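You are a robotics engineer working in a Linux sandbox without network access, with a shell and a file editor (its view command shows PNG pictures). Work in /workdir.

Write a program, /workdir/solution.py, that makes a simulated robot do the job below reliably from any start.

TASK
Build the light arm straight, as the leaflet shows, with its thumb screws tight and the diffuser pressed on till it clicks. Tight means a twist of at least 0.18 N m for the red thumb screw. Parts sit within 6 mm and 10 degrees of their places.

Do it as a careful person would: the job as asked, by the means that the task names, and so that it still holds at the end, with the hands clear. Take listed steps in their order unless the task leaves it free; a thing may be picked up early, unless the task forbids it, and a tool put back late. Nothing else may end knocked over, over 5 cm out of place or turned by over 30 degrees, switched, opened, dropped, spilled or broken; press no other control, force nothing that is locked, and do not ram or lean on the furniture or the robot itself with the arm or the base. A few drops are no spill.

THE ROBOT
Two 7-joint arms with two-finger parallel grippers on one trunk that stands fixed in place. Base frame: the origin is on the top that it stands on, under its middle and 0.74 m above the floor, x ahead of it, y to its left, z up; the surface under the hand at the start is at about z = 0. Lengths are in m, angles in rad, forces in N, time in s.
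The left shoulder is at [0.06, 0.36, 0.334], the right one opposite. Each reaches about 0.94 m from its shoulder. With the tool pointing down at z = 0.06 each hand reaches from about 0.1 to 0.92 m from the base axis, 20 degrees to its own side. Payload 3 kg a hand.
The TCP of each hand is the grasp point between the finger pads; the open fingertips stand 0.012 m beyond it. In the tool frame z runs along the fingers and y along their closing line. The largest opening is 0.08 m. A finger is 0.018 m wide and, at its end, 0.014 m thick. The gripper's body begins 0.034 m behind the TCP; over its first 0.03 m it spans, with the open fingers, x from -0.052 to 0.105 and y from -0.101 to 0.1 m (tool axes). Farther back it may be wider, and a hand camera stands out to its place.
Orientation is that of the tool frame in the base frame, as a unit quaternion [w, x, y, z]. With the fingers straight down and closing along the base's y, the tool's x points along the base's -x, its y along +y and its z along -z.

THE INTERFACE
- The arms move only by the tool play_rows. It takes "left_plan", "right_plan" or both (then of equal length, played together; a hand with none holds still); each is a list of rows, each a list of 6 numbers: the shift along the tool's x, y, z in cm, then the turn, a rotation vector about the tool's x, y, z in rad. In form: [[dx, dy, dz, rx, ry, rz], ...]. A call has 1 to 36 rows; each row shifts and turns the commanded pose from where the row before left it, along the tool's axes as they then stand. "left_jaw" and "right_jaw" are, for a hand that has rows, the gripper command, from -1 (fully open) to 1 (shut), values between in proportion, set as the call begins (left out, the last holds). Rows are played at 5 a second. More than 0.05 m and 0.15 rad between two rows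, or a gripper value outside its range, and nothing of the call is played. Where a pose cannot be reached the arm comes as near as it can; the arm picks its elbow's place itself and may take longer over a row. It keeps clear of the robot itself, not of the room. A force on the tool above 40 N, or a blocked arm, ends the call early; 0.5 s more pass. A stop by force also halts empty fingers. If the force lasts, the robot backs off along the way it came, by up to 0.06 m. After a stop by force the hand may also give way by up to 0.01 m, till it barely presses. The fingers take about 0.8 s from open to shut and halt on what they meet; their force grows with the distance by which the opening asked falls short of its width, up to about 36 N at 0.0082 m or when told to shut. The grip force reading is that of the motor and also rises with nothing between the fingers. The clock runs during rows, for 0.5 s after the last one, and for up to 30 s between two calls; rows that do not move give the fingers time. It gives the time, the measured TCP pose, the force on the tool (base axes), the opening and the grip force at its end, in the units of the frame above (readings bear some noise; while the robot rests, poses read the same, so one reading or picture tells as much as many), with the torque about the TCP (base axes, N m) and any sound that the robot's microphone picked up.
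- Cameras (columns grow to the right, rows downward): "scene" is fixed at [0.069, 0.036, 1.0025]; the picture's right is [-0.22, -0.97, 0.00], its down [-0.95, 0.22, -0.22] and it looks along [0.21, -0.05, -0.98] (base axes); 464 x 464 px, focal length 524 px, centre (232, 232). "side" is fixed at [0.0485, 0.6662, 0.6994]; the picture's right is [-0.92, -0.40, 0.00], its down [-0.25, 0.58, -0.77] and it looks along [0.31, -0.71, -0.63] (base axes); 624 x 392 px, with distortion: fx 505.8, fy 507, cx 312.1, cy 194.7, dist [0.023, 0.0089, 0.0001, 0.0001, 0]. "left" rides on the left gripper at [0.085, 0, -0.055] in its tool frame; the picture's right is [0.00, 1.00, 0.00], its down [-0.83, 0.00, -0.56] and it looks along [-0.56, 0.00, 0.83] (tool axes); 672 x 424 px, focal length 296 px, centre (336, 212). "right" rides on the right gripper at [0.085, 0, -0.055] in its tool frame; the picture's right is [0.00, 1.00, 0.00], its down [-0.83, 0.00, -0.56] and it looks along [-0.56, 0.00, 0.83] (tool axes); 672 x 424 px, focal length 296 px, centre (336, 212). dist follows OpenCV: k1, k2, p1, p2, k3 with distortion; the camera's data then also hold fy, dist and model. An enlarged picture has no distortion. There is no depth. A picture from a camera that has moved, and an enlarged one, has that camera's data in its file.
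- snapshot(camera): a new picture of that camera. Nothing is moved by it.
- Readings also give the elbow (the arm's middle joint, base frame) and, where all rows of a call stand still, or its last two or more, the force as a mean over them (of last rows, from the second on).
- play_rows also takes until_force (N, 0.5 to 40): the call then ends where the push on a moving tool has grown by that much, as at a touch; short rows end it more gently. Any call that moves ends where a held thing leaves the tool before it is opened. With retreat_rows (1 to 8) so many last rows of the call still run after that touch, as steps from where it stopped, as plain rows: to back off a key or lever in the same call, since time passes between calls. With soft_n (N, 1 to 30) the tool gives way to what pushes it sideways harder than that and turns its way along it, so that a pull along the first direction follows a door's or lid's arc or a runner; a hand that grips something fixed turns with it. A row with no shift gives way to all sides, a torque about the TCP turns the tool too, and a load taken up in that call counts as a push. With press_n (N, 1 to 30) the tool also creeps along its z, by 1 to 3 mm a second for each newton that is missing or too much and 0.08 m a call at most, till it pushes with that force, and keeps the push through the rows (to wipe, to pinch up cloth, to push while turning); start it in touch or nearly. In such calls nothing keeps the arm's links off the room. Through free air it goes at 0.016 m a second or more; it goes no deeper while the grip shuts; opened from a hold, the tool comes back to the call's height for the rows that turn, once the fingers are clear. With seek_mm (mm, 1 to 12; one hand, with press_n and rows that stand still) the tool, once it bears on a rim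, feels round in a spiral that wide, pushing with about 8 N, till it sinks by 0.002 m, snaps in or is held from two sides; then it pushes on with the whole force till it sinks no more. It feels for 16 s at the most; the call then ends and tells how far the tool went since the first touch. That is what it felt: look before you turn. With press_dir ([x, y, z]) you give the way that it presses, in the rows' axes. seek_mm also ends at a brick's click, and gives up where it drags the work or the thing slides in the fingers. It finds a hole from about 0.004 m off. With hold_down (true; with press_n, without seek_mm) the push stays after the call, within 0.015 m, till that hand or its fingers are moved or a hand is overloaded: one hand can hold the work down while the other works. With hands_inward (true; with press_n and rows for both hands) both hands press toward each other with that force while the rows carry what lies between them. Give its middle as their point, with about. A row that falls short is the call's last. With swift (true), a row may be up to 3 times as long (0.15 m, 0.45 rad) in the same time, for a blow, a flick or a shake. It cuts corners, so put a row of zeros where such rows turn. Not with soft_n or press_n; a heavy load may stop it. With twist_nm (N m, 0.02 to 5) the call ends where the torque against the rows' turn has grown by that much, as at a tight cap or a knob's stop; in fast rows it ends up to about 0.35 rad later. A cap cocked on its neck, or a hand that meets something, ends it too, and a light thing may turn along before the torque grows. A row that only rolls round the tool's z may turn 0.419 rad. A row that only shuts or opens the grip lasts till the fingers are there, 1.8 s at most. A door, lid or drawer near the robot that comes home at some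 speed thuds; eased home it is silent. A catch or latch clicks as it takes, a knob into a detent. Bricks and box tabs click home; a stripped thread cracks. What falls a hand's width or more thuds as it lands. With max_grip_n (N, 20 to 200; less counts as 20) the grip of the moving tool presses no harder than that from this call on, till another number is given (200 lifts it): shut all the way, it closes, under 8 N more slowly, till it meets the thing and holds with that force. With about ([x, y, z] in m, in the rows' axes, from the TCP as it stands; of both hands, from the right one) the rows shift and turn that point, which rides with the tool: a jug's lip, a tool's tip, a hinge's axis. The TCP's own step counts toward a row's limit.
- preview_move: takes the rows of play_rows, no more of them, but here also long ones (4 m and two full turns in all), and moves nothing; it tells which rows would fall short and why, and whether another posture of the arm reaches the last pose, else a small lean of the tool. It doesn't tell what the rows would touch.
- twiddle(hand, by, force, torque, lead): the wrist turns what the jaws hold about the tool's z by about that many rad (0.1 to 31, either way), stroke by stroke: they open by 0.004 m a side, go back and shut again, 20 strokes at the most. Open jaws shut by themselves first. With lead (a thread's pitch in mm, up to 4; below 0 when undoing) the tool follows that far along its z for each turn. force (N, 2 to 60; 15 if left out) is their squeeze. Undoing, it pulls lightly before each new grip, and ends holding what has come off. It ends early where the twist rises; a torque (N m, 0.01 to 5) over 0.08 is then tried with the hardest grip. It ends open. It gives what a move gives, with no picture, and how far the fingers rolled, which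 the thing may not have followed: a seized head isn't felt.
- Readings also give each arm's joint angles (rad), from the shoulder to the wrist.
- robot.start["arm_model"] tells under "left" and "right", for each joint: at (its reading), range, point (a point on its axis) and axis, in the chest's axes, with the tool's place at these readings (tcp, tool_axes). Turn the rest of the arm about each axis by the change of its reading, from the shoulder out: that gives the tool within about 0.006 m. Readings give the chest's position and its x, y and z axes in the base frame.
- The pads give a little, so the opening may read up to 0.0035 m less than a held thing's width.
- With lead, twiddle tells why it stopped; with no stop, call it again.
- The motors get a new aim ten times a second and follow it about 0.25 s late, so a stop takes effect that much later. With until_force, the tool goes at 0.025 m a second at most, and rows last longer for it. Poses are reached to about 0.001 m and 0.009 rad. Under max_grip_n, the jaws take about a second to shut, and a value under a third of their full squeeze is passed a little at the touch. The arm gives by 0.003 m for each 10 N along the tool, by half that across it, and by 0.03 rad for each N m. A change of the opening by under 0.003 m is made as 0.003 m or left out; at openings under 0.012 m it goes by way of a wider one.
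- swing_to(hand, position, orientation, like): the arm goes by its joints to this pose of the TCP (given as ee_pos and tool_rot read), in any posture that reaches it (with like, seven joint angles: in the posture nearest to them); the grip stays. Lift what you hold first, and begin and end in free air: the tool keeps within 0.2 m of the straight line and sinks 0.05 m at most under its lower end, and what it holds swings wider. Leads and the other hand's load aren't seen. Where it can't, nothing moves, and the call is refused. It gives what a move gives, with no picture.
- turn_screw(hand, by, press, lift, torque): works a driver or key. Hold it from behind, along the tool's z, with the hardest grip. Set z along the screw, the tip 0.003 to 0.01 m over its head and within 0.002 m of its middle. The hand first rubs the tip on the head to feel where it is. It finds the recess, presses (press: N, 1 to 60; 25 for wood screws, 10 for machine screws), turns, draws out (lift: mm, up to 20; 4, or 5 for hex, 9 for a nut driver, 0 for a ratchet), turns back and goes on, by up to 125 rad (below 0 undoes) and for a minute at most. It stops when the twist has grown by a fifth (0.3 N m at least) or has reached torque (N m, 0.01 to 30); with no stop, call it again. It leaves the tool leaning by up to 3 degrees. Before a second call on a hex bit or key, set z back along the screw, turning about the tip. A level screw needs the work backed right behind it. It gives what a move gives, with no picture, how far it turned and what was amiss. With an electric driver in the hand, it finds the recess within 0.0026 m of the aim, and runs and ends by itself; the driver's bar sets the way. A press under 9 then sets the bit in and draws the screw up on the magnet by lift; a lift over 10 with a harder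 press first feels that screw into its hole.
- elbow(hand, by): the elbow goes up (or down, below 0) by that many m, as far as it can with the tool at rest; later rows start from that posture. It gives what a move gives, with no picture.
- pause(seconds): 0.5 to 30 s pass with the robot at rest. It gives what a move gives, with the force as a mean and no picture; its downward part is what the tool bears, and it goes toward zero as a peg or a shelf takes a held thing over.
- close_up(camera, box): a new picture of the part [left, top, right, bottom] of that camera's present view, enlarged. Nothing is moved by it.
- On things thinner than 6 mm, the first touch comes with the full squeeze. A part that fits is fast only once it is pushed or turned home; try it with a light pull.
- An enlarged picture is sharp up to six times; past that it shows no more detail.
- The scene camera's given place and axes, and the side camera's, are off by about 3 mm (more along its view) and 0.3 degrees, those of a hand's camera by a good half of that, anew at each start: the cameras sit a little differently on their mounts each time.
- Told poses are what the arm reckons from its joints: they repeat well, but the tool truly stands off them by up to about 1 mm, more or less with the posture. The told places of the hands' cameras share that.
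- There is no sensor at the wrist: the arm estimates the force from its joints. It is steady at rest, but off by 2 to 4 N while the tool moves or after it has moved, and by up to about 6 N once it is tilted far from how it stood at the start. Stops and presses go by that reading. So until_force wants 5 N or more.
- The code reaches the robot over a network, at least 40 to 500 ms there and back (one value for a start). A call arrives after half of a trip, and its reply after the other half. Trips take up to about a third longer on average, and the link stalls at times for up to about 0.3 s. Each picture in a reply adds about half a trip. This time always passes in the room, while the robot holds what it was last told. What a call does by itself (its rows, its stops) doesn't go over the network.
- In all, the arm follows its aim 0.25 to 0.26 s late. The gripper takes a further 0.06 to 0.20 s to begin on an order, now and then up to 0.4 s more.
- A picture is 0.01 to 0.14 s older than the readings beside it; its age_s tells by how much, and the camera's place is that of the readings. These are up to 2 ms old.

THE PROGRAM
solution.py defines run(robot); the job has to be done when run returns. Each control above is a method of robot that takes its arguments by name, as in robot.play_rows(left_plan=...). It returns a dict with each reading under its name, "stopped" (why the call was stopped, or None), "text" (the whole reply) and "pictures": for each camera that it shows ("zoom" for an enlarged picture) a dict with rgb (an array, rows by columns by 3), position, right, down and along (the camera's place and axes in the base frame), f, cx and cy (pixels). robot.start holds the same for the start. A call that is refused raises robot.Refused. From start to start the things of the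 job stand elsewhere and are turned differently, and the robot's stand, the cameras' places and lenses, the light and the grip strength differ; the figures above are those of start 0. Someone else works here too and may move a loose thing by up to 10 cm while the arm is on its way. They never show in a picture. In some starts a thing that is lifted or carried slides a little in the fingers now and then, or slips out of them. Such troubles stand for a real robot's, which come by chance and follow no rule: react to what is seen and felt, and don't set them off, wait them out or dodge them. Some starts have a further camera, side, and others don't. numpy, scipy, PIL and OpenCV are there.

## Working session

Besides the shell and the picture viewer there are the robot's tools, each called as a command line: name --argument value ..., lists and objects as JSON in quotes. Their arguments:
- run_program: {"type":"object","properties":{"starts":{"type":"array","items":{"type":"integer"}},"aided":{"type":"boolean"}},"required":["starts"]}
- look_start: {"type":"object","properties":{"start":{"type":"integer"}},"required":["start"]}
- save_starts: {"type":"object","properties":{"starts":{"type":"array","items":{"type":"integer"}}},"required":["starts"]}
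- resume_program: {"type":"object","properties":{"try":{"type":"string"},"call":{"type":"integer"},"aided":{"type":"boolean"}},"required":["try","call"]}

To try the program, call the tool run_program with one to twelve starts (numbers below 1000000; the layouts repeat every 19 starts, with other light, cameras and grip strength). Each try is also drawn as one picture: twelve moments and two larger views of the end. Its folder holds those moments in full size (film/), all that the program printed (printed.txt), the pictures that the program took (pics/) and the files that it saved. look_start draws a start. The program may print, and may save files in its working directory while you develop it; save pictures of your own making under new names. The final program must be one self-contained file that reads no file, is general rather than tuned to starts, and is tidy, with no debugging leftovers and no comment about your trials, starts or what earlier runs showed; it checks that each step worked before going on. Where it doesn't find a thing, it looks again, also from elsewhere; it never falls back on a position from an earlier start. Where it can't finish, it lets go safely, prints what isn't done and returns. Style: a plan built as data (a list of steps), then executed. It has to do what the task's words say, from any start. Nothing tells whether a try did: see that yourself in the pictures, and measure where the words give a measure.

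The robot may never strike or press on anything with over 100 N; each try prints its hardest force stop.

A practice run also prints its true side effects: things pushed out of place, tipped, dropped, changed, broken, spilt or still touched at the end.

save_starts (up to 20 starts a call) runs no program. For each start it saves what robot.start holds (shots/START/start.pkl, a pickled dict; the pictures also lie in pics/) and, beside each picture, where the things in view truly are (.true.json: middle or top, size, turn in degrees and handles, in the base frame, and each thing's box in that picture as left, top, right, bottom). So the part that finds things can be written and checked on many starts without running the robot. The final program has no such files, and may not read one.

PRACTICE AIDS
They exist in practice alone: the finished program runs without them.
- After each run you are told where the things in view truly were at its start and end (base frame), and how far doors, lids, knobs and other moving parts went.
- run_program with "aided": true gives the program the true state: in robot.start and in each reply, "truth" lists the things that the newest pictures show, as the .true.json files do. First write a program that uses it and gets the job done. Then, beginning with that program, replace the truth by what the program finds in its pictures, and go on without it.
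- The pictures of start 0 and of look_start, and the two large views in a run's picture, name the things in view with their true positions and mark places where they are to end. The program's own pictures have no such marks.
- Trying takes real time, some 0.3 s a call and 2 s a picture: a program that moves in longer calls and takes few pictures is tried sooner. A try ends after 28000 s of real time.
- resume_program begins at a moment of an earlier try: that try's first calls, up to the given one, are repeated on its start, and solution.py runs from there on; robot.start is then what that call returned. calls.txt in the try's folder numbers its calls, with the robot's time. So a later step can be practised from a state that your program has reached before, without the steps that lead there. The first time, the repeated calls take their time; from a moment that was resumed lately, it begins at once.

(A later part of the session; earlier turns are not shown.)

```bash
cd /workdir && cat src/vision.py src/world.py
```

```text
# ---------------------------------------------------------------- seeing
def likeness(colour, rgb):
    """How much these white-balanced pixels look like the colour: above 0 where they do."""
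    r, g, b = np.moveaxis(np.log(rgb + 0.07), -1, 0)
    if colour == "red":
        return np.minimum(r - g, r - b) - 0.5
    if colour == "gold":
        return np.minimum(g - b - 0.45, r - g + 0.1)
    if colour == "blue":
        return b - r - 0.65
    if colour == "grey":
        return 2 * (r - b + 0.13)
    return (r + g + b) / (3 if colour == "white" else -3)


def camera_pose(picture):
    return frame(picture["position"], picture["along"], picture["right"])


class View:
    """A picture, with the pose of its camera and the colour that grey has in it."""

    def __init__(self, picture, camera, grey):
        self.picture, self.grey, self.shape = picture, grey, picture["rgb"].shape[:2]
        self.camera, self.eye = camera, camera[:3, 3]
        self.f, self.centre = picture["f"], np.array([picture["cx"], picture["cy"]]) - 0.5

    @cached_property
    def rgb(self):
        return cv2.GaussianBlur(self.picture["rgb"].astype(np.float32), (0, 0), 0.6) / np.float32(self.grey)

    def local(self, P):
        return (P - self.eye) @ self.camera[:3, :3]

    def project(self, P):
        d = self.local(P)
        return self.centre + self.f * d[..., :2] / np.maximum(d[..., 2:], 0.004)

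    def pixel(self, P):
        """The size of a pixel at P."""
        return self.local(P)[..., 2] / self.f

    def shows(self, uv, border=0):
        return ((uv >= border) & (uv <= np.array(self.shape[::-1]) - 1 - border)).all(-1)

    def on_level(self, uv, z):
        """The points at height z that these pixels show."""
        d = (np.asarray(uv, float) - self.centre) / self.f
        ray = np.concatenate([d, np.ones_like(d[..., :1])], -1) @ self.camera[:3, :3].T
        return self.eye + ray * ((z - self.eye[2]) / np.minimum(ray[..., 2:], -1e-3))

    def sample(self, image, uv):
        return cv2.remap(image, uv.astype(np.float32), None, cv2.INTER_LINEAR, borderMode=cv2.BORDER_REPLICATE)

    def mask(self, solids, grow=0):
        mask = np.zeros(self.shape, np.uint8)
        for piece, T in solids:
            P = apply(T, piece.corners)
            if self.local(P)[:, 2].max() > 0.004:
                fill(mask, self.project(P))
        return cv2.dilate(mask, np.ones((2 * grow + 1,) * 2, np.uint8)).astype(bool)


def fill(mask, uv, value=1):
    corners = cv2.convexHull(np.clip(uv, -2e4, 2e4).astype(np.float32))
    cv2.fillConvexPoly(mask, np.round(corners * 16).astype(np.int32), value, shift=4)


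def outline(view, pieces, T, spacing):
    """Points along the outline that these pieces have in the view, and its outward normals there."""
    mask, points, normals = np.zeros(view.shape, np.uint8), [], []
    for piece in pieces:
        P = apply(T, piece.corners)
        uv = view.project(P)
        fill(mask, uv)
        ring = cv2.convexHull(uv.astype(np.float32), returnPoints=False)[:, 0]
        after = np.roll(ring, -1)
        edge = uv[after] - uv[ring]
        length = np.linalg.norm(edge, axis=1) + 1e-9
        run = np.cumsum(length)
        steps = np.arange(spacing / 2, run[-1], spacing)
        i = np.searchsorted(run, steps)
        points.append(P[after[i]] + (P[ring[i]] - P[after[i]]) * ((run[i] - steps) / length[i])[:, None])
        normals.append(edge[i, ::-1] * [1, -1] / length[i, None])
    P, normal = np.vstack(points), np.vstack(normals)
    outside = view.project(P) + 1.8 * normal
    keep = view.shows(outside, 5)
    u, v = np.round(outside[keep]).astype(int).T
    keep[keep] = mask[v, u] == 0
    return P[keep], normal[keep]


def hidden(view, P, solids, margin):
    """Which of the points lie behind, or within a margin of being behind, one of the (piece, pose) pairs."""
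    result = np.zeros(len(P), bool)
    for piece, T in solids:
        back = inv(T)
        result |= piece.hides(apply(back, view.eye), apply(back, P), margin)
    return result


def edge_offsets(view, colour, uv, normal, reach):
    """How far out along each normal the colour ends, in pixels, and how clear that edge is."""
    s = np.arange(-reach - 4, reach + 5)
    line = uv[:, None] + s[:, None] * normal[:, None]
    beside = normal[:, None, ::-1] * [1.2, -1.2]
    rgb = sum(view.sample(view.rgb, line + k * beside) for k in (-1, 0, 1)) / 3
    like = likeness(colour, rgb)
    if colour == "white":
        step = np.log(rgb[:, 2:-6] + 0.07) - np.log(rgb[:, 6:-2] + 0.07)
        strength = np.minimum(np.maximum(step.max(-1), -0.6 * step.min(-1)), 0.25) / 0.25
    elif colour == "dark":
        strength = np.minimum(like[:, 2:-6] - like[:, 6:-2], 0.7) / 0.7 * (like[:, 2:-6] > 0.2)
    else:
        like = np.clip(like, -0.3, 0.3)
        strength = (like[:, 2:-6] - like[:, 6:-2]) / 0.6
    best = np.argmax(strength * (1 - 0.5 * (s[4:-4] / (reach + 1)) ** 2), axis=1)
    rows, near = np.arange(len(uv))[:, None], best[:, None] + np.arange(1, 6)
    change = ((rgb[:, 2:] - rgb[:, :-2]) ** 2).sum(-1)[rows, near] ** 2 + 1e-12
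    return (change * s[near + 1]).sum(1) / change.sum(1), strength[rows[:, 0], best]


def outline_errors(view, kind, T, hiders, reach):
    """The visible outline of a thing at T, and how far from it the picture has its edges."""
    pixel = view.pixel(apply(T, kind.middle))
    spacing = max(2.0, kind.radius / pixel / 40)
    found, beneath = [], [(piece, T) for piece in kind.layers.get(None, ())]
    for colour, pieces in kind.layers.items():
        if colour is not None:
            P, normal = outline(view, pieces, T, spacing)
            seen = ~(hidden(view, P, hiders, 0.7 * MM + pixel) | hidden(view, P, beneath, -0.2 * MM))
            P, normal = P[seen], normal[seen]
            if len(P):
                found.append((P, normal, *edge_offsets(view, colour, view.project(P), normal, reach)))
            beneath += [(piece, T) for piece in pieces]
    return [np.concatenate(column) for column in zip(*found)]


def in_the_way(view, kind, T, solids):
    """Those of the (piece, pose) pairs that could hide some of a thing near T."""
    middle = apply(T, kind.middle)
    return [(piece, at) for piece, at in solids if piece.hides(
        apply(inv(at), view.eye), apply(inv(at), middle[None]), kind.radius + 8 * MM)[0]]


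def fit(view, kind, guess, hiders, reach, shift, tilt, axes=np.eye(3)):
    """The pose near the guess whose outline lies on the picture's edges, and the share of it that does.

    Shift and tilt tell how far from the guess it is expected along and about the axes.
    """
    hiders = in_the_way(view, kind, guess, hiders)
    T, blur, pixel = guess, 0.0, view.pixel(apply(guess, kind.middle))
    if pixel <= 0:
        return guess, 0.0
    basis = block_diag(axes, axes, 1)
    trust = basis / np.array([*shift, *tilt, 0.4 * pixel]) ** 2 @ basis.T
    for share in (1, 1, 0.7, 0.5, 0.35, 0.25, 0.15, 0.1, 0, 0):
        pixels = max(3, int(share * reach / pixel))
        errors = outline_errors(view, kind, T, hiders, pixels)
        if not errors or len(errors[0]) < 20:
            return guess, 0.0
        P, normal, offset, strength = errors
        d, middle = view.local(P), apply(T, kind.middle)
        way = np.column_stack([normal, -(normal * d[:, :2]).sum(1) / d[:, 2]]) @ view.camera[:3, :3].T
        J = np.column_stack([way, np.cross(P - middle, way), np.ones(len(P))])
        error = offset * view.pixel(P) - blur
        off = np.array([*(middle - apply(guess, kind.middle)), *rotvec(T[:3, :3] @ guess[:3, :3].T), blur])
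        step, scale = np.zeros(7), pixels * pixel / 3
        for _ in range(3):
            weight = np.clip(strength, 0, 0.6) / (1 + ((error - J @ step) / scale) ** 2) ** 2
            weight *= 60 / len(P) / (0.5 * scale + 0.03 * MM) ** 2
            step = np.linalg.solve(J.T @ (weight[:, None] * J) + trust, J.T @ (weight * error) - trust @ off)
        T = pose(middle + step[:3], rot(step[3:6])) @ pose(-middle) @ T
        blur += step[6]
    return T, np.mean((strength > 0.15) * np.exp(-((error - J @ step) / (0.15 * MM + 0.8 * pixel)) ** 2))


def best_fit(view, kind, guesses, *terms):
    """The best of the fits from several guesses. A screw is also tried with its lobes turned on."""
    spins = np.arange(3) * np.pi / 12 if kind is SCREW else (0,)
    return max((fit(view, kind, T @ turn(z=spin), *terms) for T in guesses for spin in spins), key=lambda pair: pair[1])


def find_plate(view, size, xs, yaws):
    """The pose of a grey rectangle on the blue table whose middle has its x in this range."""
    cell, best = 2 * MM, (-np.inf, None)
    grid = np.stack(np.meshgrid(np.arange(-0.1, 0.9, cell), np.arange(-0.6, 0.6, cell), [0], indexing="ij"), -1)[:, :, 0]
    for yaw in yaws:
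        P = apply(turn(z=yaw), grid)
        uv = view.project(P)
        top = view.sample(likeness("grey", view.rgb), uv)
        top = np.clip(top - np.median(top[100:300, 150:450]), -0.4, 0.4) * view.shows(uv)
        inner, edge, outer = (cv2.boxFilter(top, -1, tuple(int(side / cell) + grow for side in size[::-1]),
                                            normalize=False) for grow in (-10, 0, 10))
        contrast = np.where((P[..., 0] > xs[0]) & (P[..., 0] < xs[1]), 2 * edge - inner - outer, -np.inf)
        if contrast.max() > best[0]:
            best = contrast.max(), pose(P.reshape(-1, 3)[contrast.argmax()]) @ turn(z=yaw)
    return best[1]


def relative_light(view, known, on_board):
    """The logarithm of each pixel's brightness over that of the ground around it."""
    light = np.log(view.rgb.mean(-1) + 0.07)
    for ground in (known & on_board, known & ~on_board):
        if ground.any():
            light[ground] -= np.median(light[ground])
    light[~known] = 0
    scale = min(1.0, 4 * MM ** -1 * view.pixel(view.on_level(view.centre, 0)) / 16)
    small = cv2.resize(light, None, fx=scale, fy=scale, interpolation=cv2.INTER_AREA)
    around = cv2.medianBlur(np.clip(small * 128 + 128, 0, 255).astype(np.uint8), 27)
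    return light - cv2.resize(around / np.float32(128) - 1, light.shape[::-1])


def evidence(view, known, on_board):
    """For each colour, a picture that runs from -1 (surely not) over 0 (can't tell) to 1 (surely so)."""
    maps = {colour: likeness(colour, view.rgb) / 0.2 for colour in ("red", "gold", "blue")}
    plain = -np.max(list(maps.values()), axis=0)
    light = relative_light(view, known, on_board)
    maps["dark"] = np.minimum((-light - 0.45) / 0.2, plain)
    maps["white"] = np.minimum((light - 0.06) / 0.08, likeness("grey", view.rgb) / 0.2 + 0.5)
    return {colour: (np.clip(image, -1, 1) * known).astype(np.float32) for colour, image in maps.items()}


def stencils(view, kind, T, origin, scale, size):
    """Where each colour of a thing at T shows, in a square patch of the view."""
    patch, beneath = np.zeros((size, size), np.uint8), []
    for number, (colour, pieces) in enumerate(kind.layers.items(), 1):
        for piece in pieces if colour else ():
            P = apply(T, piece.corners)
            if not hidden(view, P.mean(0)[None], beneath, -0.2 * MM)[0]:
                fill(patch, (view.project(P) - origin) * scale, number)
        beneath += [(piece, T) for piece in pieces]
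    return {colour: np.float32(patch == number) for number, colour in enumerate(kind.layers, 1) if colour}


def match(view, maps, kind, T, slack):
    """Slides a thing at T on its level to where the evidence for it is greatest: that sum, its share, the pose."""
    middle = apply(T, kind.middle)
    scale = min(1.0, view.pixel(middle) / MM)
    half, extra = (int(length / view.pixel(middle) * scale) + 2 for length in (1.2 * kind.radius, slack))
    uv = view.project(middle)
    warp = np.column_stack([np.eye(2) * scale, half + extra - uv * scale])
    total = area = 0
    for colour, stencil in stencils(view, kind, T, uv - half / scale, scale, 2 * half + 1).items():
        patch = cv2.warpAffine(maps[colour], warp, (2 * (half + extra) + 1,) * 2)
        total, area = total + cv2.matchTemplate(patch, stencil, cv2.TM_CCORR), area + stencil.sum()
    row, column = np.unravel_index(total.argmax(), total.shape)
    there = view.on_level(uv + (np.array([column, row]) - extra) / scale, middle[2])
    return total.max() * (view.pixel(middle) / scale) ** 2, total.max() / max(area, 1), moved(T, there - middle)


def spots(view, maps, kind, most):
    """Pixels round which there is much of a kind's colours, the likeliest first."""
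    image = np.max([maps[colour] for colour in kind.layers if colour], axis=0).clip(0, 1)
    width = kind.radius / view.pixel(view.on_level(view.centre, 0))
    image = cv2.blur(image, (int(width) | 1,) * 2)
    found = []
    while len(found) < most and image.max() > 0.12:
        found.append(np.array(np.unravel_index(image.argmax(), image.shape)[::-1]))
        cv2.circle(image, found[-1].tolist(), int(1.2 * width), 0, -1)
    return found


# ---------------------------------------------------------------- what is where
COUNT = {SCREW: 3, BLUE: 1, GOLD: 1, LAMP: 1, DIFFUSER: 1}
SURE = 0.6
MOUNTS = Kind("robot's mounts", {None: [block((-60, 95), (-55, 55), (0, 95))]
                                 + [block((-95, 140), (s * 265, s * 455), (0, 25)) for s in (1, -1)]})
HOLDER_SEATS = [pose([x * MM, 68 * MM, 50.5 * MM]) for x in (99.5, 143.5, 187.5)]


class World:
    def __init__(self):
        self.board = self.holder = self.leaflet = None
        self.mounts = Thing(MOUNTS, np.eye(4))
        self.built, self.loose = [], []

    def set_board(self, T):
        self.board, self.holder = Thing(BOARD, T), Thing(HOLDER, T)

    @property
    def room(self):
        """The far wall's x and the right wall's y."""
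        return self.board.middle[:2] + [0.40, -0.62]

    def things(self, without=()):
        return [thing for thing in [self.holder] + self.built + self.loose if thing not in without]

    def missing(self, kind):
        return COUNT[kind] - sum(thing.kind is kind for thing in self.built + self.loose)

    def solids(self, without=()):
        return [pair for thing in self.things(without) + [self.leaflet, self.mounts] for pair in thing.solids]

    def inside_board(self, P):
        """How far within the board's edge these points are."""
        low, high = BOARD.corners.min(0), BOARD.corners.max(0)
        return -box_distance(apply(inv(self.board.T), P)[..., :2], low[:2], high[:2])

    def ground(self, P, margin=0.0):
        return np.where(self.inside_board(P) > -margin, BOARD_TOP, 0.0)

    def on_table(self, P):
        return (P[..., 0] > 0.02) & (P[..., 0] < self.room[0]) & (P[..., 1] > self.room[1]) & (P[..., 1] < 0.55)

    def maps(self, view, hiders):
        """The evidence for loose things in a view."""
        ground = view.on_level(np.stack(np.mgrid[:view.shape[0], :view.shape[1]][::-1], -1), BOARD_TOP)
        grow = int(np.clip(2 * MM / view.pixel(view.on_level(view.centre, 0)), 1, 12))
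        known = self.on_table(ground) & ~view.mask([pair for pair in hiders if pair[0] not in HOLDER.solids], grow)
        holder = view.mask(self.holder.solids, grow)
        maps = evidence(view, known & ~holder, self.inside_board(ground) > 0)
        maps["red"] += known * holder * np.clip(likeness("red", view.rgb) / 0.2, 0, 1)
        return maps

    def rested(self, view, kind, T, hiders):
        """Fits a thing once more, now with the knowledge that it lies on the ground."""
        up = max(kind.ups, key=lambda axis: axis @ T[2, :3])
        inside = self.inside_board(apply(T, kind.points))
        flat = kind is not SCREW and up @ T[2, :3] > 0.993 and not inside.min() < 2 * MM < inside.max() + 4 * MM
        middle = apply(T, kind.middle)
        prior = pose(middle, rot(np.cross(T[:3, :3] @ up, UP)) if flat else np.eye(3)) @ pose(-middle) @ T
        P = apply(prior, kind.points)
        ray = middle - view.eye
        prior = moved(prior, -ray / ray[2] * (P[:, 2] - self.ground(P, -1 * MM)).min())
        tilt = 0.004 if flat else 0.1
        return fit(view, kind, prior, hiders, 2 * MM, (5 * MM, 5 * MM, 1 * MM), (tilt, tilt, 0.2))

    def plausibility(self, kind, T):
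        """Near 1 for a pose in which a thing rests on the ground or in the holder; upright ones come first."""
        P = apply(T, kind.points)
        if kind is SCREW and T[2, 2] > 0.9:
            return 1.0
        return (1 if kind is SCREW or T[2, 2] > 0.8 else 0.92) / (1 + ((P[:, 2] - self.ground(P)).min() / (8 * MM)) ** 2)

    def identify(self, view, maps, kind, uv, hiders):
        """The best pose for a thing of this kind near a pixel, and how well it agrees with the picture."""
        place = view.on_level(uv, BOARD_TOP + 10 * MM)
        place[2] = self.ground(place)
        guesses = []
        for up in kind.ups:
            round_ = kind in (SCREW, DIFFUSER) and abs(up[2]) > 0.9
            tried = [match(view, maps, kind, kind.lying(up, yaw, place), kind.radius)
                     for yaw in np.arange(1 if round_ else 24) * np.pi / 12]
            best = int(np.argmax([total for total, _, _ in tried]))
            guesses += [tried[best]] + ([tried[best - 12]] if kind.fork else [])
        fits = []
        for total, _, T in guesses:
            if total > 0.6 * max(guess[0] for guess in guesses):
                found = best_fit(view, kind, [T], hiders, 5 * MM, (8 * MM, 8 * MM, 4 * MM), (0.2,) * 3)[0]
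                fits.append(self.rested(view, kind, found, hiders))
        for seat in HOLDER_SEATS if kind is SCREW else ():
            T = self.holder.T @ seat
            if np.linalg.norm(view.project(T[:3, 3]) - uv) * view.pixel(T[:3, 3]) < 0.025:
                fits.append(best_fit(view, kind, [T], hiders, 4 * MM, (2 * MM, 2 * MM, 1 * MM), (0.02, 0.02, 1)))
        sums = [match(view, maps, kind, T, 0) for T, _ in fits]
        most = max([1e-9] + [total for total, _, _ in sums])
        rated = [((share + total / most) / 2 * np.clip(filled / 0.4, 0, 1) * np.clip(share / 0.4, 0, 1)
                  * self.plausibility(kind, T), T) for (T, share), (total, filled, _) in zip(fits, sums)]
        return max(rated, key=lambda pair: pair[0], default=(0.0, None))

    def search(self, view, hiders):
        """Adds those of the missing things that lie well within the view to the loose ones."""
        maps = self.maps(view, hiders)
        for kind in COUNT:
            passed = 0
            while self.missing(kind) and passed < 3 and len(candidates := spots(view, maps, kind, passed + 1)) > passed:
                score, T = self.identify(view, maps, kind, candidates[passed], hiders)
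                if score < SURE or not view.shows(view.project(apply(T, kind.extremes)), 3).all():
                    passed += 1
                    continue
                self.loose.append(Thing(kind, T))
                hiders = hiders + self.loose[-1].solids
                covered = view.mask(self.loose[-1].solids, 2)
                for image in maps.values():
                    image[covered] = 0
```

```bash
cd /workdir && cat src/arms.py src/eyes.py
```

```text
# ---------------------------------------------------------------- moving
OTHER = {"left": "right", "right": "left"}
PARKED = {"left": tool_down([0.42, 0.39, 0.33], 0), "right": tool_down([0.42, -0.38, 0.33], 0)}
CLUTTER_TOP = 0.06
LEAFLET_TOP = 0.27


class Trouble(Exception):
    """Something did not go as planned."""


class Undone(Trouble):
    """What the step before had put in place is no longer so."""


def discomfort(Q):
    """What speaks against each posture: joints near their ends, the elbow and wrist far off the arm's plane."""
    slack = np.minimum(Q - JOINT_LOW, JOINT_HIGH - Q)
    return (0.08 / slack).sum(-1) + Q[..., 2] ** 2 * 0.6 + Q[..., 4] ** 2 * 0.25 + Q[..., 0] ** 2 * 0.2


class Arms:
    """Moves the arms clear of the room and of each other, and keeps track of them and of what they hold."""

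    def __init__(self, robot, world):
        self.robot, self.world = robot, world
        self.reading = dict(robot.start)
        self.aim = {hand: self.tool(hand) for hand in HANDS}
        self.held, self.hold = dict.fromkeys(HANDS), dict.fromkeys(HANDS)
        self.refused = {hand: [] for hand in HANDS}
        self.parked = {hand: min(postures(hand, PARKED[hand]), key=discomfort) for hand in HANDS}
        self.dice, self.restlessness = np.random.default_rng(0), 0.0

    def whim(self):
        """A random cost, so that a step that has failed is tried in another way."""
        return self.restlessness * self.dice.random()

    def tool(self, hand):
        w, x, y, z = self.reading[hand + "_tool_rot"]
        return pose(self.reading[hand + "_ee_pos"], Rotation.from_quat([x, y, z, w]).as_matrix())

    def joints(self, hand):
        return np.array(self.reading[hand + "_joint angles"])

    def opening(self, hand):
        return self.reading[hand + "_gripper_width"]

    def solids(self, camera):
        """What this camera can see of the arms, as (piece, pose) pairs: of its own hand, only the fingers."""
        return [pair for hand in HANDS for pair in link_solids(hand, self.joints(hand))
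                + hand_solids(self.tool(hand), self.opening(hand))[:4 if hand == camera else None]]

    def call(self, control, **arguments):
        reply = getattr(self.robot, control)(**arguments)
        self.reading.update(reply)
        for hand in HANDS:
            if thing := self.held[hand]:
                thing.T = self.tool(hand) @ self.hold[hand]
                if self.opening(hand) < 3 * MM:
                    self.take(hand, None)
                    self.aim = {side: self.tool(side) for side in HANDS}
                    self.world.loose.remove(thing)
                    raise Trouble(f"the {thing.kind.name} slipped out of the {hand} hand")
        return reply

    def take(self, hand, thing):
        """Notes that the hand holds this thing where it now is, or nothing."""
        self.held[hand] = thing
        self.hold[hand] = inv(self.tool(hand)) @ thing.T if thing else None

    def note_hold(self, thing):
        for hand in HANDS:
            if self.held[hand] is thing:
                self.take(hand, thing)

    def clearance(self, hand, Q, other, with_hand=True):
        """For each posture, the least distance to the room, to the arm itself and to the other arm."""
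        frames = link_frames(hand, Q)
        centres = balls(frames)
        chosen = (BALL_LINK >= 3) & (with_hand | (BALL_LINK < 8))
        C, R = centres[:, chosen], BALL_RADIUS[chosen]
        if with_hand and self.held[hand]:
            load = apply(self.hold[hand], self.held[hand].kind.extremes)
            load = np.einsum("nij,bj->nbi", frames[:, 8, :3, :3], load) + frames[:, None, 8, :3, 3]
            C, R = np.concatenate([C, load], 1), np.concatenate([R, np.zeros(load.shape[1])])
        gaps = [box_distance(C, (-0.25, -0.08, 0), (0.03, 0.08, 1.4)), box_distance(C, (-0.06, -0.06, 0), (0.1, 0.06, 0.1)),
                box_distance(C, (-1, 0.66, 0), (2, 2, 1.0))]
        if self.world.leaflet:
            far, right = self.world.room
            gaps += [C[..., 2] - CLUTTER_TOP + 0.012, self.world.leaflet.distance(C), far - C[..., 0], C[..., 1] - right,
                     box_distance(C, (far - 0.25, -2, 0.73), (2, 2, 2))]
        else:
            gaps += [box_distance(C, (0.42, -1, 0), (2, 1, LEAFLET_TOP)), C[..., 2] - CLUTTER_TOP, C[..., 1] + 0.54,
                     box_distance(C, (0.44, -2, 0.73), (2, 2, 2))]
        least = (np.min(gaps, axis=0) - R).min(1)
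        theirs = balls(link_frames(OTHER[hand], other))[0]
        apart = np.linalg.norm(C[:, :, None] - theirs, axis=-1) - R[:, None] - BALL_RADIUS
        outer, inner = BALL_LINK >= 6, BALL_LINK <= 2
        own = (np.linalg.norm(centres[:, outer, None] - centres[:, None, inner], axis=-1)
               - BALL_RADIUS[outer, None] - BALL_RADIUS[inner] - 0.02)
        return np.min([least, apart.min((1, 2)), own.min((1, 2))], axis=0)

    def postures(self, hand, poses, other=None, alone=False, roll=0.15):
        """Good postures for a hover pose and for close poses that the tool goes on to, and their cost; or None.

        The other arm is taken to stand as given, else to be parked (alone), else to stay where it is.
        """
        if other is None:
            other = self.parked[OTHER[hand]] if alone else self.joints(OTHER[hand])
        slack = np.array([0.12] * 6 + [roll])
        options = [Q[((Q > JOINT_LOW + slack) & (Q < JOINT_HIGH - slack)).all(1)] for Q in (postures(hand, T) for T in poses)]
        if not all(len(Q) for Q in options):
            return None
        chains = [options[-1]]
        for Q in options[-2::-1]:
            chains.insert(0, Q[cKDTree(Q).query(chains[0])[1]])
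        chains = np.stack(chains, 1)
        cost = discomfort(chains).mean(1)
        good = np.abs(np.diff(chains, axis=1)).max((1, 2), initial=0) < 0.9
        for q in self.refused[hand]:
            good &= np.abs(chains - q).max(2).min(1) > 0.2
        order = cost + 0.1 * np.linalg.norm(chains[:, 0] - self.joints(hand), axis=1)
        for _ in range(12):
            if not good.any():
                break
            best = np.where(good, order, np.inf).argmin()
            chain = chains[best]
            if (self.clearance(hand, chain[:1], other)[0] > 0.006
                    and self.clearance(hand, chain, other, with_hand=False).min() > 0.012):
                return chain, cost[best]
            good &= np.abs(chains[:, -1] - chain[-1]).max(1) > 0.25
        return None

    def passable(self, hand, a, b, ends):
        """Whether a swing from posture a to b stays clear. Near the ends of the whole way it may come as close as they do."""
        Q = np.linspace(a, b, int(np.abs(b - a).max() / 0.04) + 3)
        P = link_frames(hand, Q)[:, 8, :3, 3]
        along = unit(P[-1] - P[0])
        astray = np.linalg.norm(P - P[0] - np.clip((P - P[0]) @ along, 0, np.linalg.norm(P[-1] - P[0]))[:, None] * along, axis=1)
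        if astray.max() > 0.15 or P[:, 2].min() < min(P[0, 2], P[-1, 2]) - 0.035:
            return False
        needed = np.min([np.minimum(0.025, room - 0.003 + 0.04 * np.linalg.norm(Q - q, axis=1)) for q, room in ends], axis=0)
        other = self.joints(OTHER[hand])
        return all((self.clearance(hand, Q[k::4], other) > needed[k::4]).all() for k in (2, 0, 1, 3)[:len(Q)] if k < len(Q))

    def path(self, hand, goal):
        """Postures through which the arm can swing to the goal, or None."""
        start = self.joints(hand)
        ends = [(q, self.clearance(hand, q[None], self.joints(OTHER[hand]))[0]) for q in (start, goal)]
        if self.passable(hand, start, goal, ends):
            return [goal]
        branches = [[[start]], [[goal]]]
        for attempt in range(400):
            via = start + (goal - start) * self.dice.uniform(0.1, 0.9) + self.dice.normal(0, 0.06 + 0.003 * attempt, 7)
            via = np.clip(via, JOINT_LOW + 0.15, JOINT_HIGH - 0.15)
            if self.clearance(hand, via[None], self.joints(OTHER[hand]))[0] < 0.025:
                continue
            links = []
            for ways in branches:
                nearest = sorted(ways, key=lambda way: np.linalg.norm(way[-1] - via) + len(way))[:3]
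                links.append(next((way for way in nearest if self.passable(hand, way[-1], via, ends)), None))
                if links[-1]:
                    ways.append(links[-1] + [via])
            if all(links):
                return links[0][1:] + [via] + links[1][::-1]
        return None

    def swing(self, hand, q, T):
        """Takes the arm through free air to posture q, which has the tool at T. False if there is no way."""
        way = self.path(hand, q)
        for via in way or ():
            target = T if via is way[-1] else tool_at(hand, via)
            x, y, z, w = Rotation.from_matrix(target[:3, :3]).as_quat().tolist()
            try:
                reply = self.call("swing_to", hand=hand, position=target[:3, 3].tolist(), orientation=[w, x, y, z],
                                  like=via.tolist())
            except self.robot.Refused:
                self.refused[hand].append(via)
                return self.swing(hand, q, T) if via is not way[-1] else False
            self.aim[hand] = self.tool(hand) if reply["stopped"] else target
            if reply["stopped"]:
                raise Trouble(f"the {hand} arm was stopped: {reply['stopped']}")
        return way is not None

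    def go(self, hand, poses, roll=0.15):
        """Takes the tool to the first pose, in a posture from which it can go on to the others. False if it can't."""
        for _ in range(3):
            found = self.postures(hand, poses, roll=roll)
            if found is None:
                return False
            if self.swing(hand, found[0][0], poses[0]):
                rows = rows_through(poses, 0.03)
                if not rows or "every row is in reach" in self.robot.preview_move(**{hand + "_plan": rows})["text"]:
                    return True
            self.refused[hand].append(found[0][-1])
        return False

    def line(self, hand, T, step=0.025, via=(), **options):
        """Moves the tool straight to T. True if something stopped it on the way."""
        reply = self.call("play_rows", **{hand + "_plan": rows_through([self.aim[hand], *via, T], step)}, **options)
        short = bool(reply["stopped"]) or gap(self.tool(hand), T)[0] > 0.008
        self.aim[hand] = self.tool(hand) if short else T
        return short

    def shift(self, hand, by, step=0.025, **options):
        return self.line(hand, moved(self.aim[hand], by), step, **options)

    def settle(self, hand, T, away=None, slack=0.45 * MM):
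        """Comes to T anew till the tool reads T. The arm passes over small steps, so each try starts a little way off."""
        aim, away = T, -T[:3, 2] if away is None else away
        for _ in range(4):
            if within(gap(self.tool(hand), T), slack, 20 * slack):
                return
            if self.line(hand, aim, via=[moved(aim, 2.5 * MM * away)]):
                raise Trouble(f"the {hand} hand met something")
            aim = moved(aim, (T - self.tool(hand))[:3, 3] / 2)

    def jaws(self, hand, opening, **options):
        command = float(np.clip(1 - opening / 0.04, -1, 1))
        return self.call("play_rows", **{hand + "_plan": [[0.0] * 6], hand + "_jaw": command}, **options)

    def park(self, hand):
        if gap(self.tool(hand), PARKED[hand])[0] > 0.01 and not self.go(hand, [PARKED[hand]]):
            raise Trouble(f"the {hand} arm finds no way to its parking place")

    def use(self, hand):
        self.park(OTHER[hand])


def rows_between(A, B, step):
    distance, angle = gap(A, B)
    count = int(np.clip(np.ceil(max(distance / step, angle / 0.1)), 1, 36))
    swivel = rotvec(A[:3, :3].T @ B[:3, :3]) / count
    stride = A[:3, :3].T @ (B[:3, 3] - A[:3, 3]) / count
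    return [[*(100 * rot(-k * swivel) @ stride).tolist(), *swivel.tolist()] for k in range(count)]


def rows_through(poses, step):
    return [row for a, b in zip(poses, poses[1:]) for row in rows_between(a, b, step)]


# ---------------------------------------------------------------- looking
HOVER = 0.115
FLAT = dict(shift=(0.02, 0.02, 0.1 * MM), tilt=(0.001, 0.001, 0.1))
TABLE_HALVES = [np.array([[x, side * y, 0] for x in (0.1, 0.58) for y in (-0.06, 0.42)]) for side in (1, -1)]
LOOKOUTS = [(hand, tool_down([x, side * y, 0.3], side * heading)) for x, y, heading in (
    (0.35, 0.12, 0), (0.3, 0.0, -1.6), (0.35, 0.36, 0), (0.3, 0.05, 3.1), (0.36, 0.3, 1.6))
    for hand, side in (("left", 1), ("right", -1))]


def slides(T, tool):
    """Poses that a thing may have slid to from T between the pads."""
    return [tool @ pose([x, 0, z]) @ turn(y=angle) @ inv(tool) @ T
            for x, z, angle in product((-6 * MM, 0, 6 * MM), (0, 5 * MM), (-0.3, 0, 0.3))]


class Eyes:
    """Finds and measures things with the cameras, allowing for how each one really sits on its mount."""

    def __init__(self, robot, arms, world):
        self.robot, self.arms, self.world = robot, arms, world
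        self.lens, self.told, self.grey = {}, {}, {}
        self.error = {camera: np.eye(4) for camera in ("scene",) + HANDS}

    def carrier(self, camera):
        return np.eye(4) if camera == "scene" else self.arms.tool(camera)

    def expected(self, camera, carrier):
        """The geometry of the camera's whole view with its hand at that pose."""
        return View(self.lens[camera], carrier @ self.error[camera] @ self.told[camera], self.grey[camera])

    def hiders(self, camera, *without):
        return self.world.solids(without) + self.arms.solids(camera)

    def view(self, camera, points=None, border=0.0):
        """A new picture, enlarged to show these points with a border round them."""
        self.arms.call("pause", seconds=0.5)
        if camera not in self.lens:
            picture = self.lens[camera] = self.robot.snapshot(camera=camera)["pictures"][camera]
            self.told[camera] = inv(self.carrier(camera)) @ camera_pose(picture)
            self.grey[camera] = np.full(3, np.median(picture["rgb"]))
        whole = self.expected(camera, self.carrier(camera))
        size = np.array(whole.shape[::-1])
        low, span = np.zeros(2), size
        if points is not None:
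            uv = whole.project(points)
            extent = np.ptp(uv, axis=0) + 2 * border / abs(whole.pixel(points.mean(0)))
            span = size * np.clip((extent / size).max(), 1 / 6, 1)
            low = np.clip((uv.min(0) + uv.max(0) - span) / 2, 0, size - span)
        box = np.round([*low, *(low + span)]).astype(int).tolist()
        picture = self.robot.close_up(camera=camera, box=box)["pictures"]["zoom"]
        told = self.told[camera]
        view = View(picture, camera_pose(picture) @ inv(told) @ self.error[camera] @ told, self.grey[camera])
        if self.world.leaflet:
            bare = view.mask(self.world.board.solids) & ~view.mask(self.hiders(camera), 5)
            if bare.mean() > 0.15:
                self.grey[camera] = np.median(picture["rgb"][bare], axis=0)
        return View(picture, view.camera, self.grey[camera])

    def calibrate(self, hand):
        """Learns from the pads of its open hand where a camera really sits."""
        self.arms.jaws(hand, 0.08)
        kind = pads(self.arms.opening(hand))
        for heading in (0, 0.8, -0.8):
            if heading and not self.arms.go(hand, [tool_down(PARKED[hand][:3, 3], heading)]):
                continue
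            view = self.view(hand, apply(self.arms.tool(hand), kind.corners), 8 * MM)
            T = self.arms.tool(hand)
            for reach in (7 * MM, 3 * MM):
                T, share = fit(view, kind, T, (), reach, (3 * MM,) * 3, (0.001,) * 3)
            if share > 0.5:
                self.error[hand] = inv(T) @ self.arms.tool(hand) @ self.error[hand]
                return self.arms.park(hand)
        raise Trouble(f"the {hand} camera does not see its fingers")

    def find_board(self):
        """Finds the board, which carries the grip and the screw holder, and the leaflet behind it."""
        for camera in ("scene", "scene") + HANDS:
            if camera != "scene":
                self.arms.use(camera)
                self.arms.go(camera, [tool_down([0.32, 0, 0.42], 0)])
            view = self.view(camera, np.vstack(TABLE_HALVES) if camera == "scene" else None)
            hiders = self.arms.solids(camera)
            plate = find_plate(view, (0.24, 0.54), (0.2, 0.5), np.radians(np.arange(-6, 7, 2)))
            T = moved(plate @ turn(z=-np.pi / 2) @ pose(-BOARD.middle * [1, 1, 0]), BOARD_TOP * UP)
            self.grey[camera] = np.median(view.picture["rgb"][view.mask(Thing(BOARD, T).solids)], axis=0)
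            view = View(view.picture, view.camera, self.grey[camera])
            T, share = fit(view, BOARD, T, hiders, 8 * MM, **FLAT)
            foot = find_plate(view, (0.06, 0.42), plate[0, 3] + np.array([0.15, 0.3]), np.radians(np.arange(-12, 13, 2)))
            foot, foot_share = fit(view, LEAFLET, foot @ pose([-0.03, 0, 0]), hiders, 10 * MM, **FLAT)
            if share > 0.4 and foot_share > 0.15:
                self.world.set_board(T)
                self.world.built, self.world.leaflet = [Thing(GRIP, T)], Thing(LEAFLET, foot)
                return camera
        raise Trouble("the board and the leaflet are not to be seen")

    def measure_grip(self, camera):
        """Measures the grip from close by, and makes the camera that found the board agree."""
        world, grip = self.world, self.world.built[0]
        for hand, heading in (("left", 0), ("left", -1.5), ("right", 0), ("right", 1.5)):
            self.arms.use(hand)
            if not self.arms.go(hand, [tool_down(grip.middle * [1, 1, 0] + [-0.02, 0, HOVER], heading)]):
                continue
            view = self.view(hand, grip.points, 15 * MM)
            T = grip.T
            for reach in (12 * MM, 6 * MM, 2 * MM):
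                T, share = fit(view, GRIP, T, self.hiders(hand, grip), reach, (0.02, 0.02, 0.5 * MM), (0.002, 0.002, 0.1))
            if share > 0.5:
                level = pose([*T[:2, 3], BOARD_TOP]) @ turn(z=yaw_of(T))
                change = level @ inv(grip.T)
                if camera == "scene":
                    self.error[camera] = change @ self.error[camera]
                grip.T, world.leaflet.T = T, change @ world.leaflet.T
                return world.set_board(level)
        raise Trouble("the hand grip is not in its cradle")

    def survey(self):
        """Brings the loose things up to date, from above and, for any that are missing, with the hands' cameras."""
        world = self.world
        for hand in HANDS:
            self.arms.park(hand)
        held = [thing for thing in world.loose if thing in self.arms.held.values()]
        known, world.loose = [thing for thing in world.loose if thing not in held], list(held)
        for half in TABLE_HALVES:
            world.search(self.view("scene", half), self.hiders("scene"))
        for old in known[:]:
            for i, new in enumerate(world.loose):
                if new.kind is old.kind and new not in held and old.distance(new.points).max() < 7 * MM:
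                    world.loose[i] = old if old.inspected else new
                    known.remove(old)
                    break
        for old in known:
            if world.missing(old.kind):
                world.loose.append(old)
        for hand, tool in LOOKOUTS:
            if any(world.missing(kind) for kind in COUNT) and not self.arms.held[hand]:
                self.arms.use(hand)
                if self.arms.go(hand, [tool]):
                    world.search(self.view(hand), self.hiders(hand))

    def recognise(self, hand, thing):
        """Finds out anew how a loose thing lies, if the hand's camera sees it near where it was."""
        view = self.view(hand, thing.points, 15 * MM)
        hiders = self.hiders(hand, thing)
        score, T = self.world.identify(view, self.world.maps(view, hiders), thing.kind, view.project(thing.middle), hiders)
        if score >= SURE:
            thing.T, thing.inspected = T, True
        return score >= SURE

    def vantages(self, thing):
        """Hands and tool poses for a look at a thing, best first: unhidden, in an easy posture, from a telling side."""
        options, points = [], thing.points[::9]
        others = self.world.solids([thing])
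        length = thing.T[:3, 2 if thing.kind is SCREW else 0] * (thing.kind is not DIFFUSER)
        slant = 0.8 if thing.kind is SCREW else 0
        for heading in np.arange(12) * np.pi / 6:
            way = np.array([np.cos(heading), np.sin(heading), 0])
            for ahead, cost in ((0.04, 0), (0, 0.3), (-0.04, 1)):
                tool = tool_down(thing.middle * [1, 1, 0] - ahead * way + (HOVER + 0.005) * UP, heading)
                view = self.expected("left", tool)
                cost += 6 * hidden(view, points, in_the_way(view, thing.kind, thing.T, others), 2 * MM).mean()
                options += [(cost + 2 * (abs(way @ length) - slant) ** 2 + found[1], hand, tool) for hand in HANDS
                            if not self.arms.held[hand] and (found := self.arms.postures(hand, [tool], alone=True))]
        return [option[1:] for option in sorted(options, key=lambda option: option[0])]

    def inspect(self, thing):
        """Measures a loose thing and its near neighbours from close by."""
        tried = []
        for hand, tool in self.vantages(thing):
            if len(tried) == 2:
                break
            if any(gap(tool, other)[1] < 0.8 for other in tried):
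                continue
            self.arms.use(hand)
            if not self.arms.go(hand, [tool]):
                continue
            if self.recognise(hand, thing):
                whole = self.expected(hand, tool)
                for other in self.world.loose:
                    if (not other.inspected and thing.distance(other.points).min() < 0.04
                            and whole.shows(whole.project(other.points)).all()):
                        self.recognise(hand, other)
                return
            tried.append(tool)
        self.world.loose.remove(thing)
        raise Trouble(f"the {thing.kind.name} is no longer where it was")

    def refit(self, hand, thing, reach=3 * MM, tilt=(0.004, 0.004, 0.03)):
        """Measures a thing whose pose is nearly known. False if it is not there."""
        view = self.view(hand, thing.points, 2 * reach)
        terms = self.hiders(hand, thing), reach, (reach, reach, reach / 3), tilt
        T, share = best_fit(view, thing.kind, [thing.T], *terms)
        if share > 0.45:
            thing.T = T
            self.arms.note_hold(thing)
        return share > 0.45

    def see_held(self, hand):
        """Measures how a thing sits in the hand. False if it can't be made out."""
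        thing, tool = self.arms.held[hand], self.arms.tool(hand)
        view = self.view(hand, thing.points, 10 * MM)
        spindle = thing.kind is SCREW and abs(thing.T[:3, 2] @ tool[:3, 1]) < 0.7
        axes = frame((0, 0, 0), thing.T[:3, 2], np.cross(tool[:3, 1], thing.T[:3, 2])) if spindle else tool
        terms = self.arms.solids(hand), 4 * MM, (4 * MM, MM, 4 * MM), (0.02, 0.2, 0.3 if spindle else 0.02), axes[:3, :3]
        T, share = best_fit(view, thing.kind, [thing.T], *terms)
        if share < 0.65:
            T, share = max((T, share + 0.1), best_fit(view, thing.kind, slides(thing.T, tool), *terms), key=lambda pair: pair[1])
        if share > 0.4:
            thing.T = T
            self.arms.note_hold(thing)
        return share > 0.4

    def see_offered(self, hand, thing):
        """Measures where the thing that the other hand holds is, as this hand reckons it. False if it isn't there."""
        view = self.view(hand, thing.points, 8 * MM)
        terms = self.arms.solids(hand), 5 * MM, (2 * MM,) * 3, (0.02, 0.02, 0.3 if thing.kind is SCREW else 0.02)
        T, share = best_fit(view, thing.kind, [thing.T], *terms, thing.T[:3, :3])
        if share < 0.65:
            T, share = best_fit(view, thing.kind, slides(thing.T, self.arms.tool(OTHER[hand])), *terms, thing.T[:3, :3])
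        if share > 0.4:
            thing.T = T
            self.arms.note_hold(thing)
        return share > 0.4
```

```bash
cd /workdir && cat src/grasps.py
```

```text
# ---------------------------------------------------------------- grasps
MOST_LEAN = 0.8
LEAST_SPREAD = 1.53
WIDE, NARROW = 14 * MM, 7 * MM
STEP_BACK = pose([0, 0, -0.06])
DETOUR = {"direct": 0.0, "hand over": 1.5, "set aside": 5.0}


@dataclass(eq=False)
class Grasp:
    """The tool's pose in the frame of a thing that it holds, and the width between the pads."""
    tool: np.ndarray
    width: float
    cost: float = 0.0


@dataclass
class Visit:
    """A pose for a hand close to the table, with the opening that it has room for."""
    hand: str
    tool: np.ndarray
    opening: float
    cost: float
    grasp: Grasp


@dataclass
class Goal:
    """The poses at which a thing may be put, and how far the tool may lean there."""
    poses: list
    lean: float


def lean_of(tool):
    return np.arccos(np.clip(-tool[2, 2], -1, 1))


def strain(grasp, tool):
    return grasp.cost + 2 * lean_of(tool) ** 2


def way_up(tool):
    """The steepest way that runs along the pads' faces."""
    return unit(UP - tool[:3, 1] * tool[2, 1])


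def above(tool):
    return moved(tool, way_up(tool) * max(HOVER - tool[2, 3], 0) / way_up(tool)[2])


def carried(tool, thing, before):
    """A tool pose that was meant for a thing as it lay before, for the thing as it lies now."""
    now = frame(thing.T[:3, 3], thing.T[:3, 2], before[:3, 0]) if thing.kind in (SCREW, DIFFUSER) else thing.T
    return now @ inv(before) @ tool


def spun(T, count=12):
    return [T @ turn(z=k * 2 * np.pi / count) for k in range(count)]


def pinches(kind, up):
    """Where a thing can be pinched: middle (mm), closing line, width (mm), how far past the TCP the middle lies (mm), cost."""
    level = np.arctan2(up[1], up[0]) + np.pi / 2
    all_round = [np.array([np.cos(a), np.sin(a), 0]) for a in level + np.arange(6) * np.pi / 6]
    if kind is SCREW:
        for across in all_round if abs(up[2]) > 0.9 else all_round[:1]:
            yield (0, 0, -6), across, 25.4, (7, 3, 9.5), 0
            for z in (-24, -26, -22):
                yield (0, 0, z), across, 10, (4, 6, 8), 0.1 * abs(z + 24)
        yield (0, 0, -6), UP, 12, (18.5,), 0
    elif kind is DIFFUSER:
        for across in all_round:
            yield (0, 0, 5.6), across, 48, (8.2, 6.5, 10.5), 0
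    elif kind is LAMP:
        for a in np.radians([0, -25, 25, -50, 50]):
            yield (0, 0, 7), np.array([np.sin(a), np.cos(a), 0]), 46, (7.3, 9.5), 0.3 * abs(a)
        yield (-36, 0, 12.5), np.array([0, 1, 0]), 16, (6, 9), 0.6
    else:
        for x in np.array([0, -0.5, 0.5, -1, 1]) * (kind.fork / MM - 18):
            yield (x, 0, 8.75), np.array([0, 1, 0]), 15.4, (6, 8.5), 0.015 * abs(x)
            yield (x, 0, 8.75), UP, 17.5, (7, 9), 0.015 * abs(x)


def grasps(kind, up, least_spread=0.0, most_spread=MOST_LEAN):
    """The grasps on a thing that come at it within these angles of a direction in its frame."""
    for middle, closing, width, depths, cost in pinches(kind, up):
        first = -UP if abs(closing[2]) < 0.5 else unit(up[2] * UP - up + 1e-6)
        for angle in np.radians(np.arange(0, 360, 10)):
            z = rot(closing * angle) @ first
            if least_spread <= np.arccos(np.clip(-z @ up, -1, 1)) <= most_spread:
                for side in (1, -1):
                    for rank, depth in enumerate(depths):
                        tool = frame((np.array(middle) - depth * z) * MM, z, np.cross(side * closing, z))
                        knob_hidden = kind is SCREW and tool[2, 0] < -0.5 and middle[2] < -KNOB / MM
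                        yield Grasp(tool, width * MM, cost + 0.15 * rank + 0.8 * knob_hidden)


def clears_itself(kind, grasp):
    return hand_distance(grasp.tool, grasp.width + 4 * MM, kind.points) > 1.4 * MM


def hands_fit(a, b):
    """Whether two hands have room to hold a thing with these grasps at once."""
    return all(hand_distance(one.tool, one.width + spare, hand_points(other.tool, other.width + spare)) > 2 * MM
               and hand_distance(one.tool, one.width, apply(other.tool, BODY_POINTS)) > 8 * MM
               for one, other in ((a, b), (b, a)) for spare in (0, WIDE))


class Planner:
    """Works out how to take, pass on and put down things."""

    def __init__(self, arms, world):
        self.arms, self.world = arms, world

    def room(self, tool, opening, without):
        """How near the hand comes to the ground, and to other things, on its way down to this pose."""
        world = self.world
        others = np.vstack([thing.points for thing in world.things(without) if thing not in self.arms.held.values()])
        P = hand_points(tool, opening)
        ground = (P[:, 2] - world.ground(P, 2 * MM)).min()
        least = min(world.leaflet.distance(P).min() - 2 * MM, world.mounts.distance(P).min() - 4 * MM)
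        for height in (0, 8 * MM, 16 * MM, 28 * MM, 40 * MM):
            if min(ground, least) > 0:
                least = min(least, hand_distance(moved(tool, height * way_up(tool)), opening, others))
        return ground, least

    def visits(self, hands, tool, grasp, thing):
        """The ways in which these hands can come to a pose from above."""
        for spare, cost in ((WIDE, 0), (NARROW, 0.4)):
            ground, least = self.room(tool, grasp.width + spare, [thing])
            if ground > 1.2 * MM and least > (4 if cost == 0 else 1.5) * MM:
                cost += strain(grasp, tool) + (2 * MM / least) ** 2 + (1 * MM / ground) ** 2
                return [Visit(hand, tool, grasp.width + spare, cost + 0.5 * found[1] + self.arms.whim(), grasp) for hand in hands
                        if (found := self.arms.postures(hand, [above(tool), tool], alone=True))]
        return []

    def placing(self, hands, thing, grasp, goal, enough=7):
        """The best way to bring a thing that is held so to its goal, or None."""
        found = []
        for tool in sorted((T @ grasp.tool for T in goal.poses), key=lambda tool: tool[0, 0]):
            if lean_of(tool) <= goal.lean and len(found) < enough:
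                found += self.visits(hands, tool, grasp, thing)
        return min(found, key=lambda visit: visit.cost, default=None)

    def taking_over(self, giver, thing, grasp, goal):
        """The grasp with which the other hand can take a held thing over and bring it to its goal, or None."""
        up = goal.poses[0][2, :3]
        options = [other for other in grasps(thing.kind, -grasp.tool[:3, 2], LEAST_SPREAD, np.pi)
                   if -other.tool[:3, 2] @ up >= np.cos(goal.lean) and abs(other.tool[:3, 1] @ grasp.tool[:3, 1]) > 0.95]
        for other in sorted(options, key=lambda other: other.cost + 3 * np.arccos(min(1, -other.tool[:3, 2] @ up))):
            if (hands_fit(grasp, other) and clears_itself(thing.kind, other)
                    and self.placing([OTHER[giver]], thing, other, goal, 1)):
                return other
        return None

    def onward(self, visit, thing, goal, route):
        """What it costs to go on from a pick by this route, or None."""
        if route == "direct":
            place = self.placing([visit.hand], thing, visit.grasp, goal, 2)
            return place and place.cost
        if route == "hand over":
            other = self.taking_over(visit.hand, thing, visit.grasp, goal)
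            return other and 0.5 + other.cost + 3 * lean_of(goal.poses[0] @ other.tool)
        return 0.5

    def picking(self, thing, goal):
        """The best way to pick a thing up, in view of what is to become of it; or None."""
        up, options = thing.T[2, :3], []
        for grasp in grasps(thing.kind, up):
            slope = np.arcsin(grasp.tool[:3, 1] @ up)
            for righted in (0, slope / 2, slope) if thing.kind is SCREW and 0.1 < abs(slope) < 0.4 else (0,):
                options.append((Grasp(grasp.tool, grasp.width, grasp.cost + 4 * abs(righted)),
                                thing.T @ grasp.tool @ turn(x=righted)))
        options.sort(key=lambda option: strain(*option))
        best, least, visits = None, np.inf, {}
        for route, detour in DETOUR.items() if goal else [("set aside", 0)]:
            rated = 0
            for grasp, tool in options:
                if strain(grasp, tool) + detour + 0.9 > least or rated >= 12:
                    break
                lean = goal and lean_of(goal.poses[0] @ grasp.tool)
                if route == "direct" and lean > goal.lean or route == "hand over" and lean < LEAST_SPREAD - goal.lean:
                    continue
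                if grasp not in visits:
                    free = clears_itself(thing.kind, grasp) and hand_distance(tool, grasp.width + WIDE, thing.points) > MM
                    visits[grasp] = self.visits(HANDS, tool, grasp, thing) if free else []
                for visit in visits[grasp]:
                    if (rest := self.onward(visit, thing, goal, route)) is not None:
                        rated += 1
                        if visit.cost + detour + rest < least:
                            best, least = visit, visit.cost + detour + rest
        return best

    def meeting(self, giver, grasp, other):
        """Poses for the giving hand at which the other one can take over, best first."""
        a, b = grasp.tool[:3, 2], other.tool[:3, 2]
        downs = [down for side in (1, -1) if (down := side * unit(np.cross(grasp.tool[:3, 1], a - b))) @ (a + b) > -0.5]
        headings = (np.pi / 2 if giver == "left" else -np.pi / 2) + np.radians([0, -25, 25, -50, 50])
        options = []
        for down, height, heading, bias in product(downs, (0.15, 0.22), headings, (0, -0.3, 0.3)):
            between = frame((grasp.tool[:3, 3] + other.tool[:3, 3]) / 2, down, a - b)
            T = tool_down([self.world.board.middle[0], 0, height], heading) @ turn(y=bias) @ inv(between)
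            give, take = T @ grasp.tool, T @ other.tool
            first = self.arms.postures(giver, [give], alone=True)
            second = first and self.arms.postures(OTHER[giver], [take @ STEP_BACK, take], other=first[0][0])
            if second:
                options.append((first[1] + second[1] + 10 * height + self.arms.whim(), give))
        return [give for _, give in sorted(options, key=lambda option: option[0])]

    def free_places(self, thing):
        """Places on even ground, away from other things, from the leaflet and from where the light arm grows."""
        world, radius = self.world, thing.kind.radius
        P = np.mgrid[0.18:0.46:0.015, -0.33:0.33:0.015, 0:1].reshape(3, -1).T
        line = apply(world.board.T, np.linspace([0, 0, 0], [0.23, 0, 0], 24))
        others = np.vstack([other.points[::5] for other in world.things([thing])])
        free = np.minimum(cKDTree(others[:, :2]).query(P[:, :2])[0], cKDTree(line[:, :2]).query(P[:, :2])[0] - 0.025) - radius
        good = (np.abs(world.inside_board(P)) > radius + 4 * MM) & (world.leaflet.distance(P) > 0.12) & (free > 0.012)
        merit = np.minimum(free, 0.05) - 0.07 * np.linalg.norm(P - [0.29, 0, 0], axis=1)
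        P[:, 2] = world.ground(P)
        places = []
        for p in P[good][np.argsort(-merit[good])]:
            if all(np.linalg.norm(p - q) > 0.04 for q in places):
                places.append(p)
        return places

    def setting_aside(self, hand, thing, grasp):
        """How to put a held thing on a free place, lying as it will by itself if the hand allows that; or None."""
        up, ups = -grasp.tool[:3, 2], thing.kind.ups
        if thing.kind is SCREW:
            ups = apply(turn(z=np.arctan2(up[1], up[0])), ups)
        nearest = max(ups, key=lambda axis: axis @ up)
        for axis in [nearest] * bool(nearest @ up > np.cos(MOST_LEAN)) + [up]:
            for place in self.free_places(thing)[:6]:
                poses = [thing.kind.lying(axis, yaw, place) for yaw in np.arange(8) * np.pi / 4]
                if visit := self.placing([hand], thing, grasp, Goal(poses, MOST_LEAN), 8):
                    return visit
        return None
```

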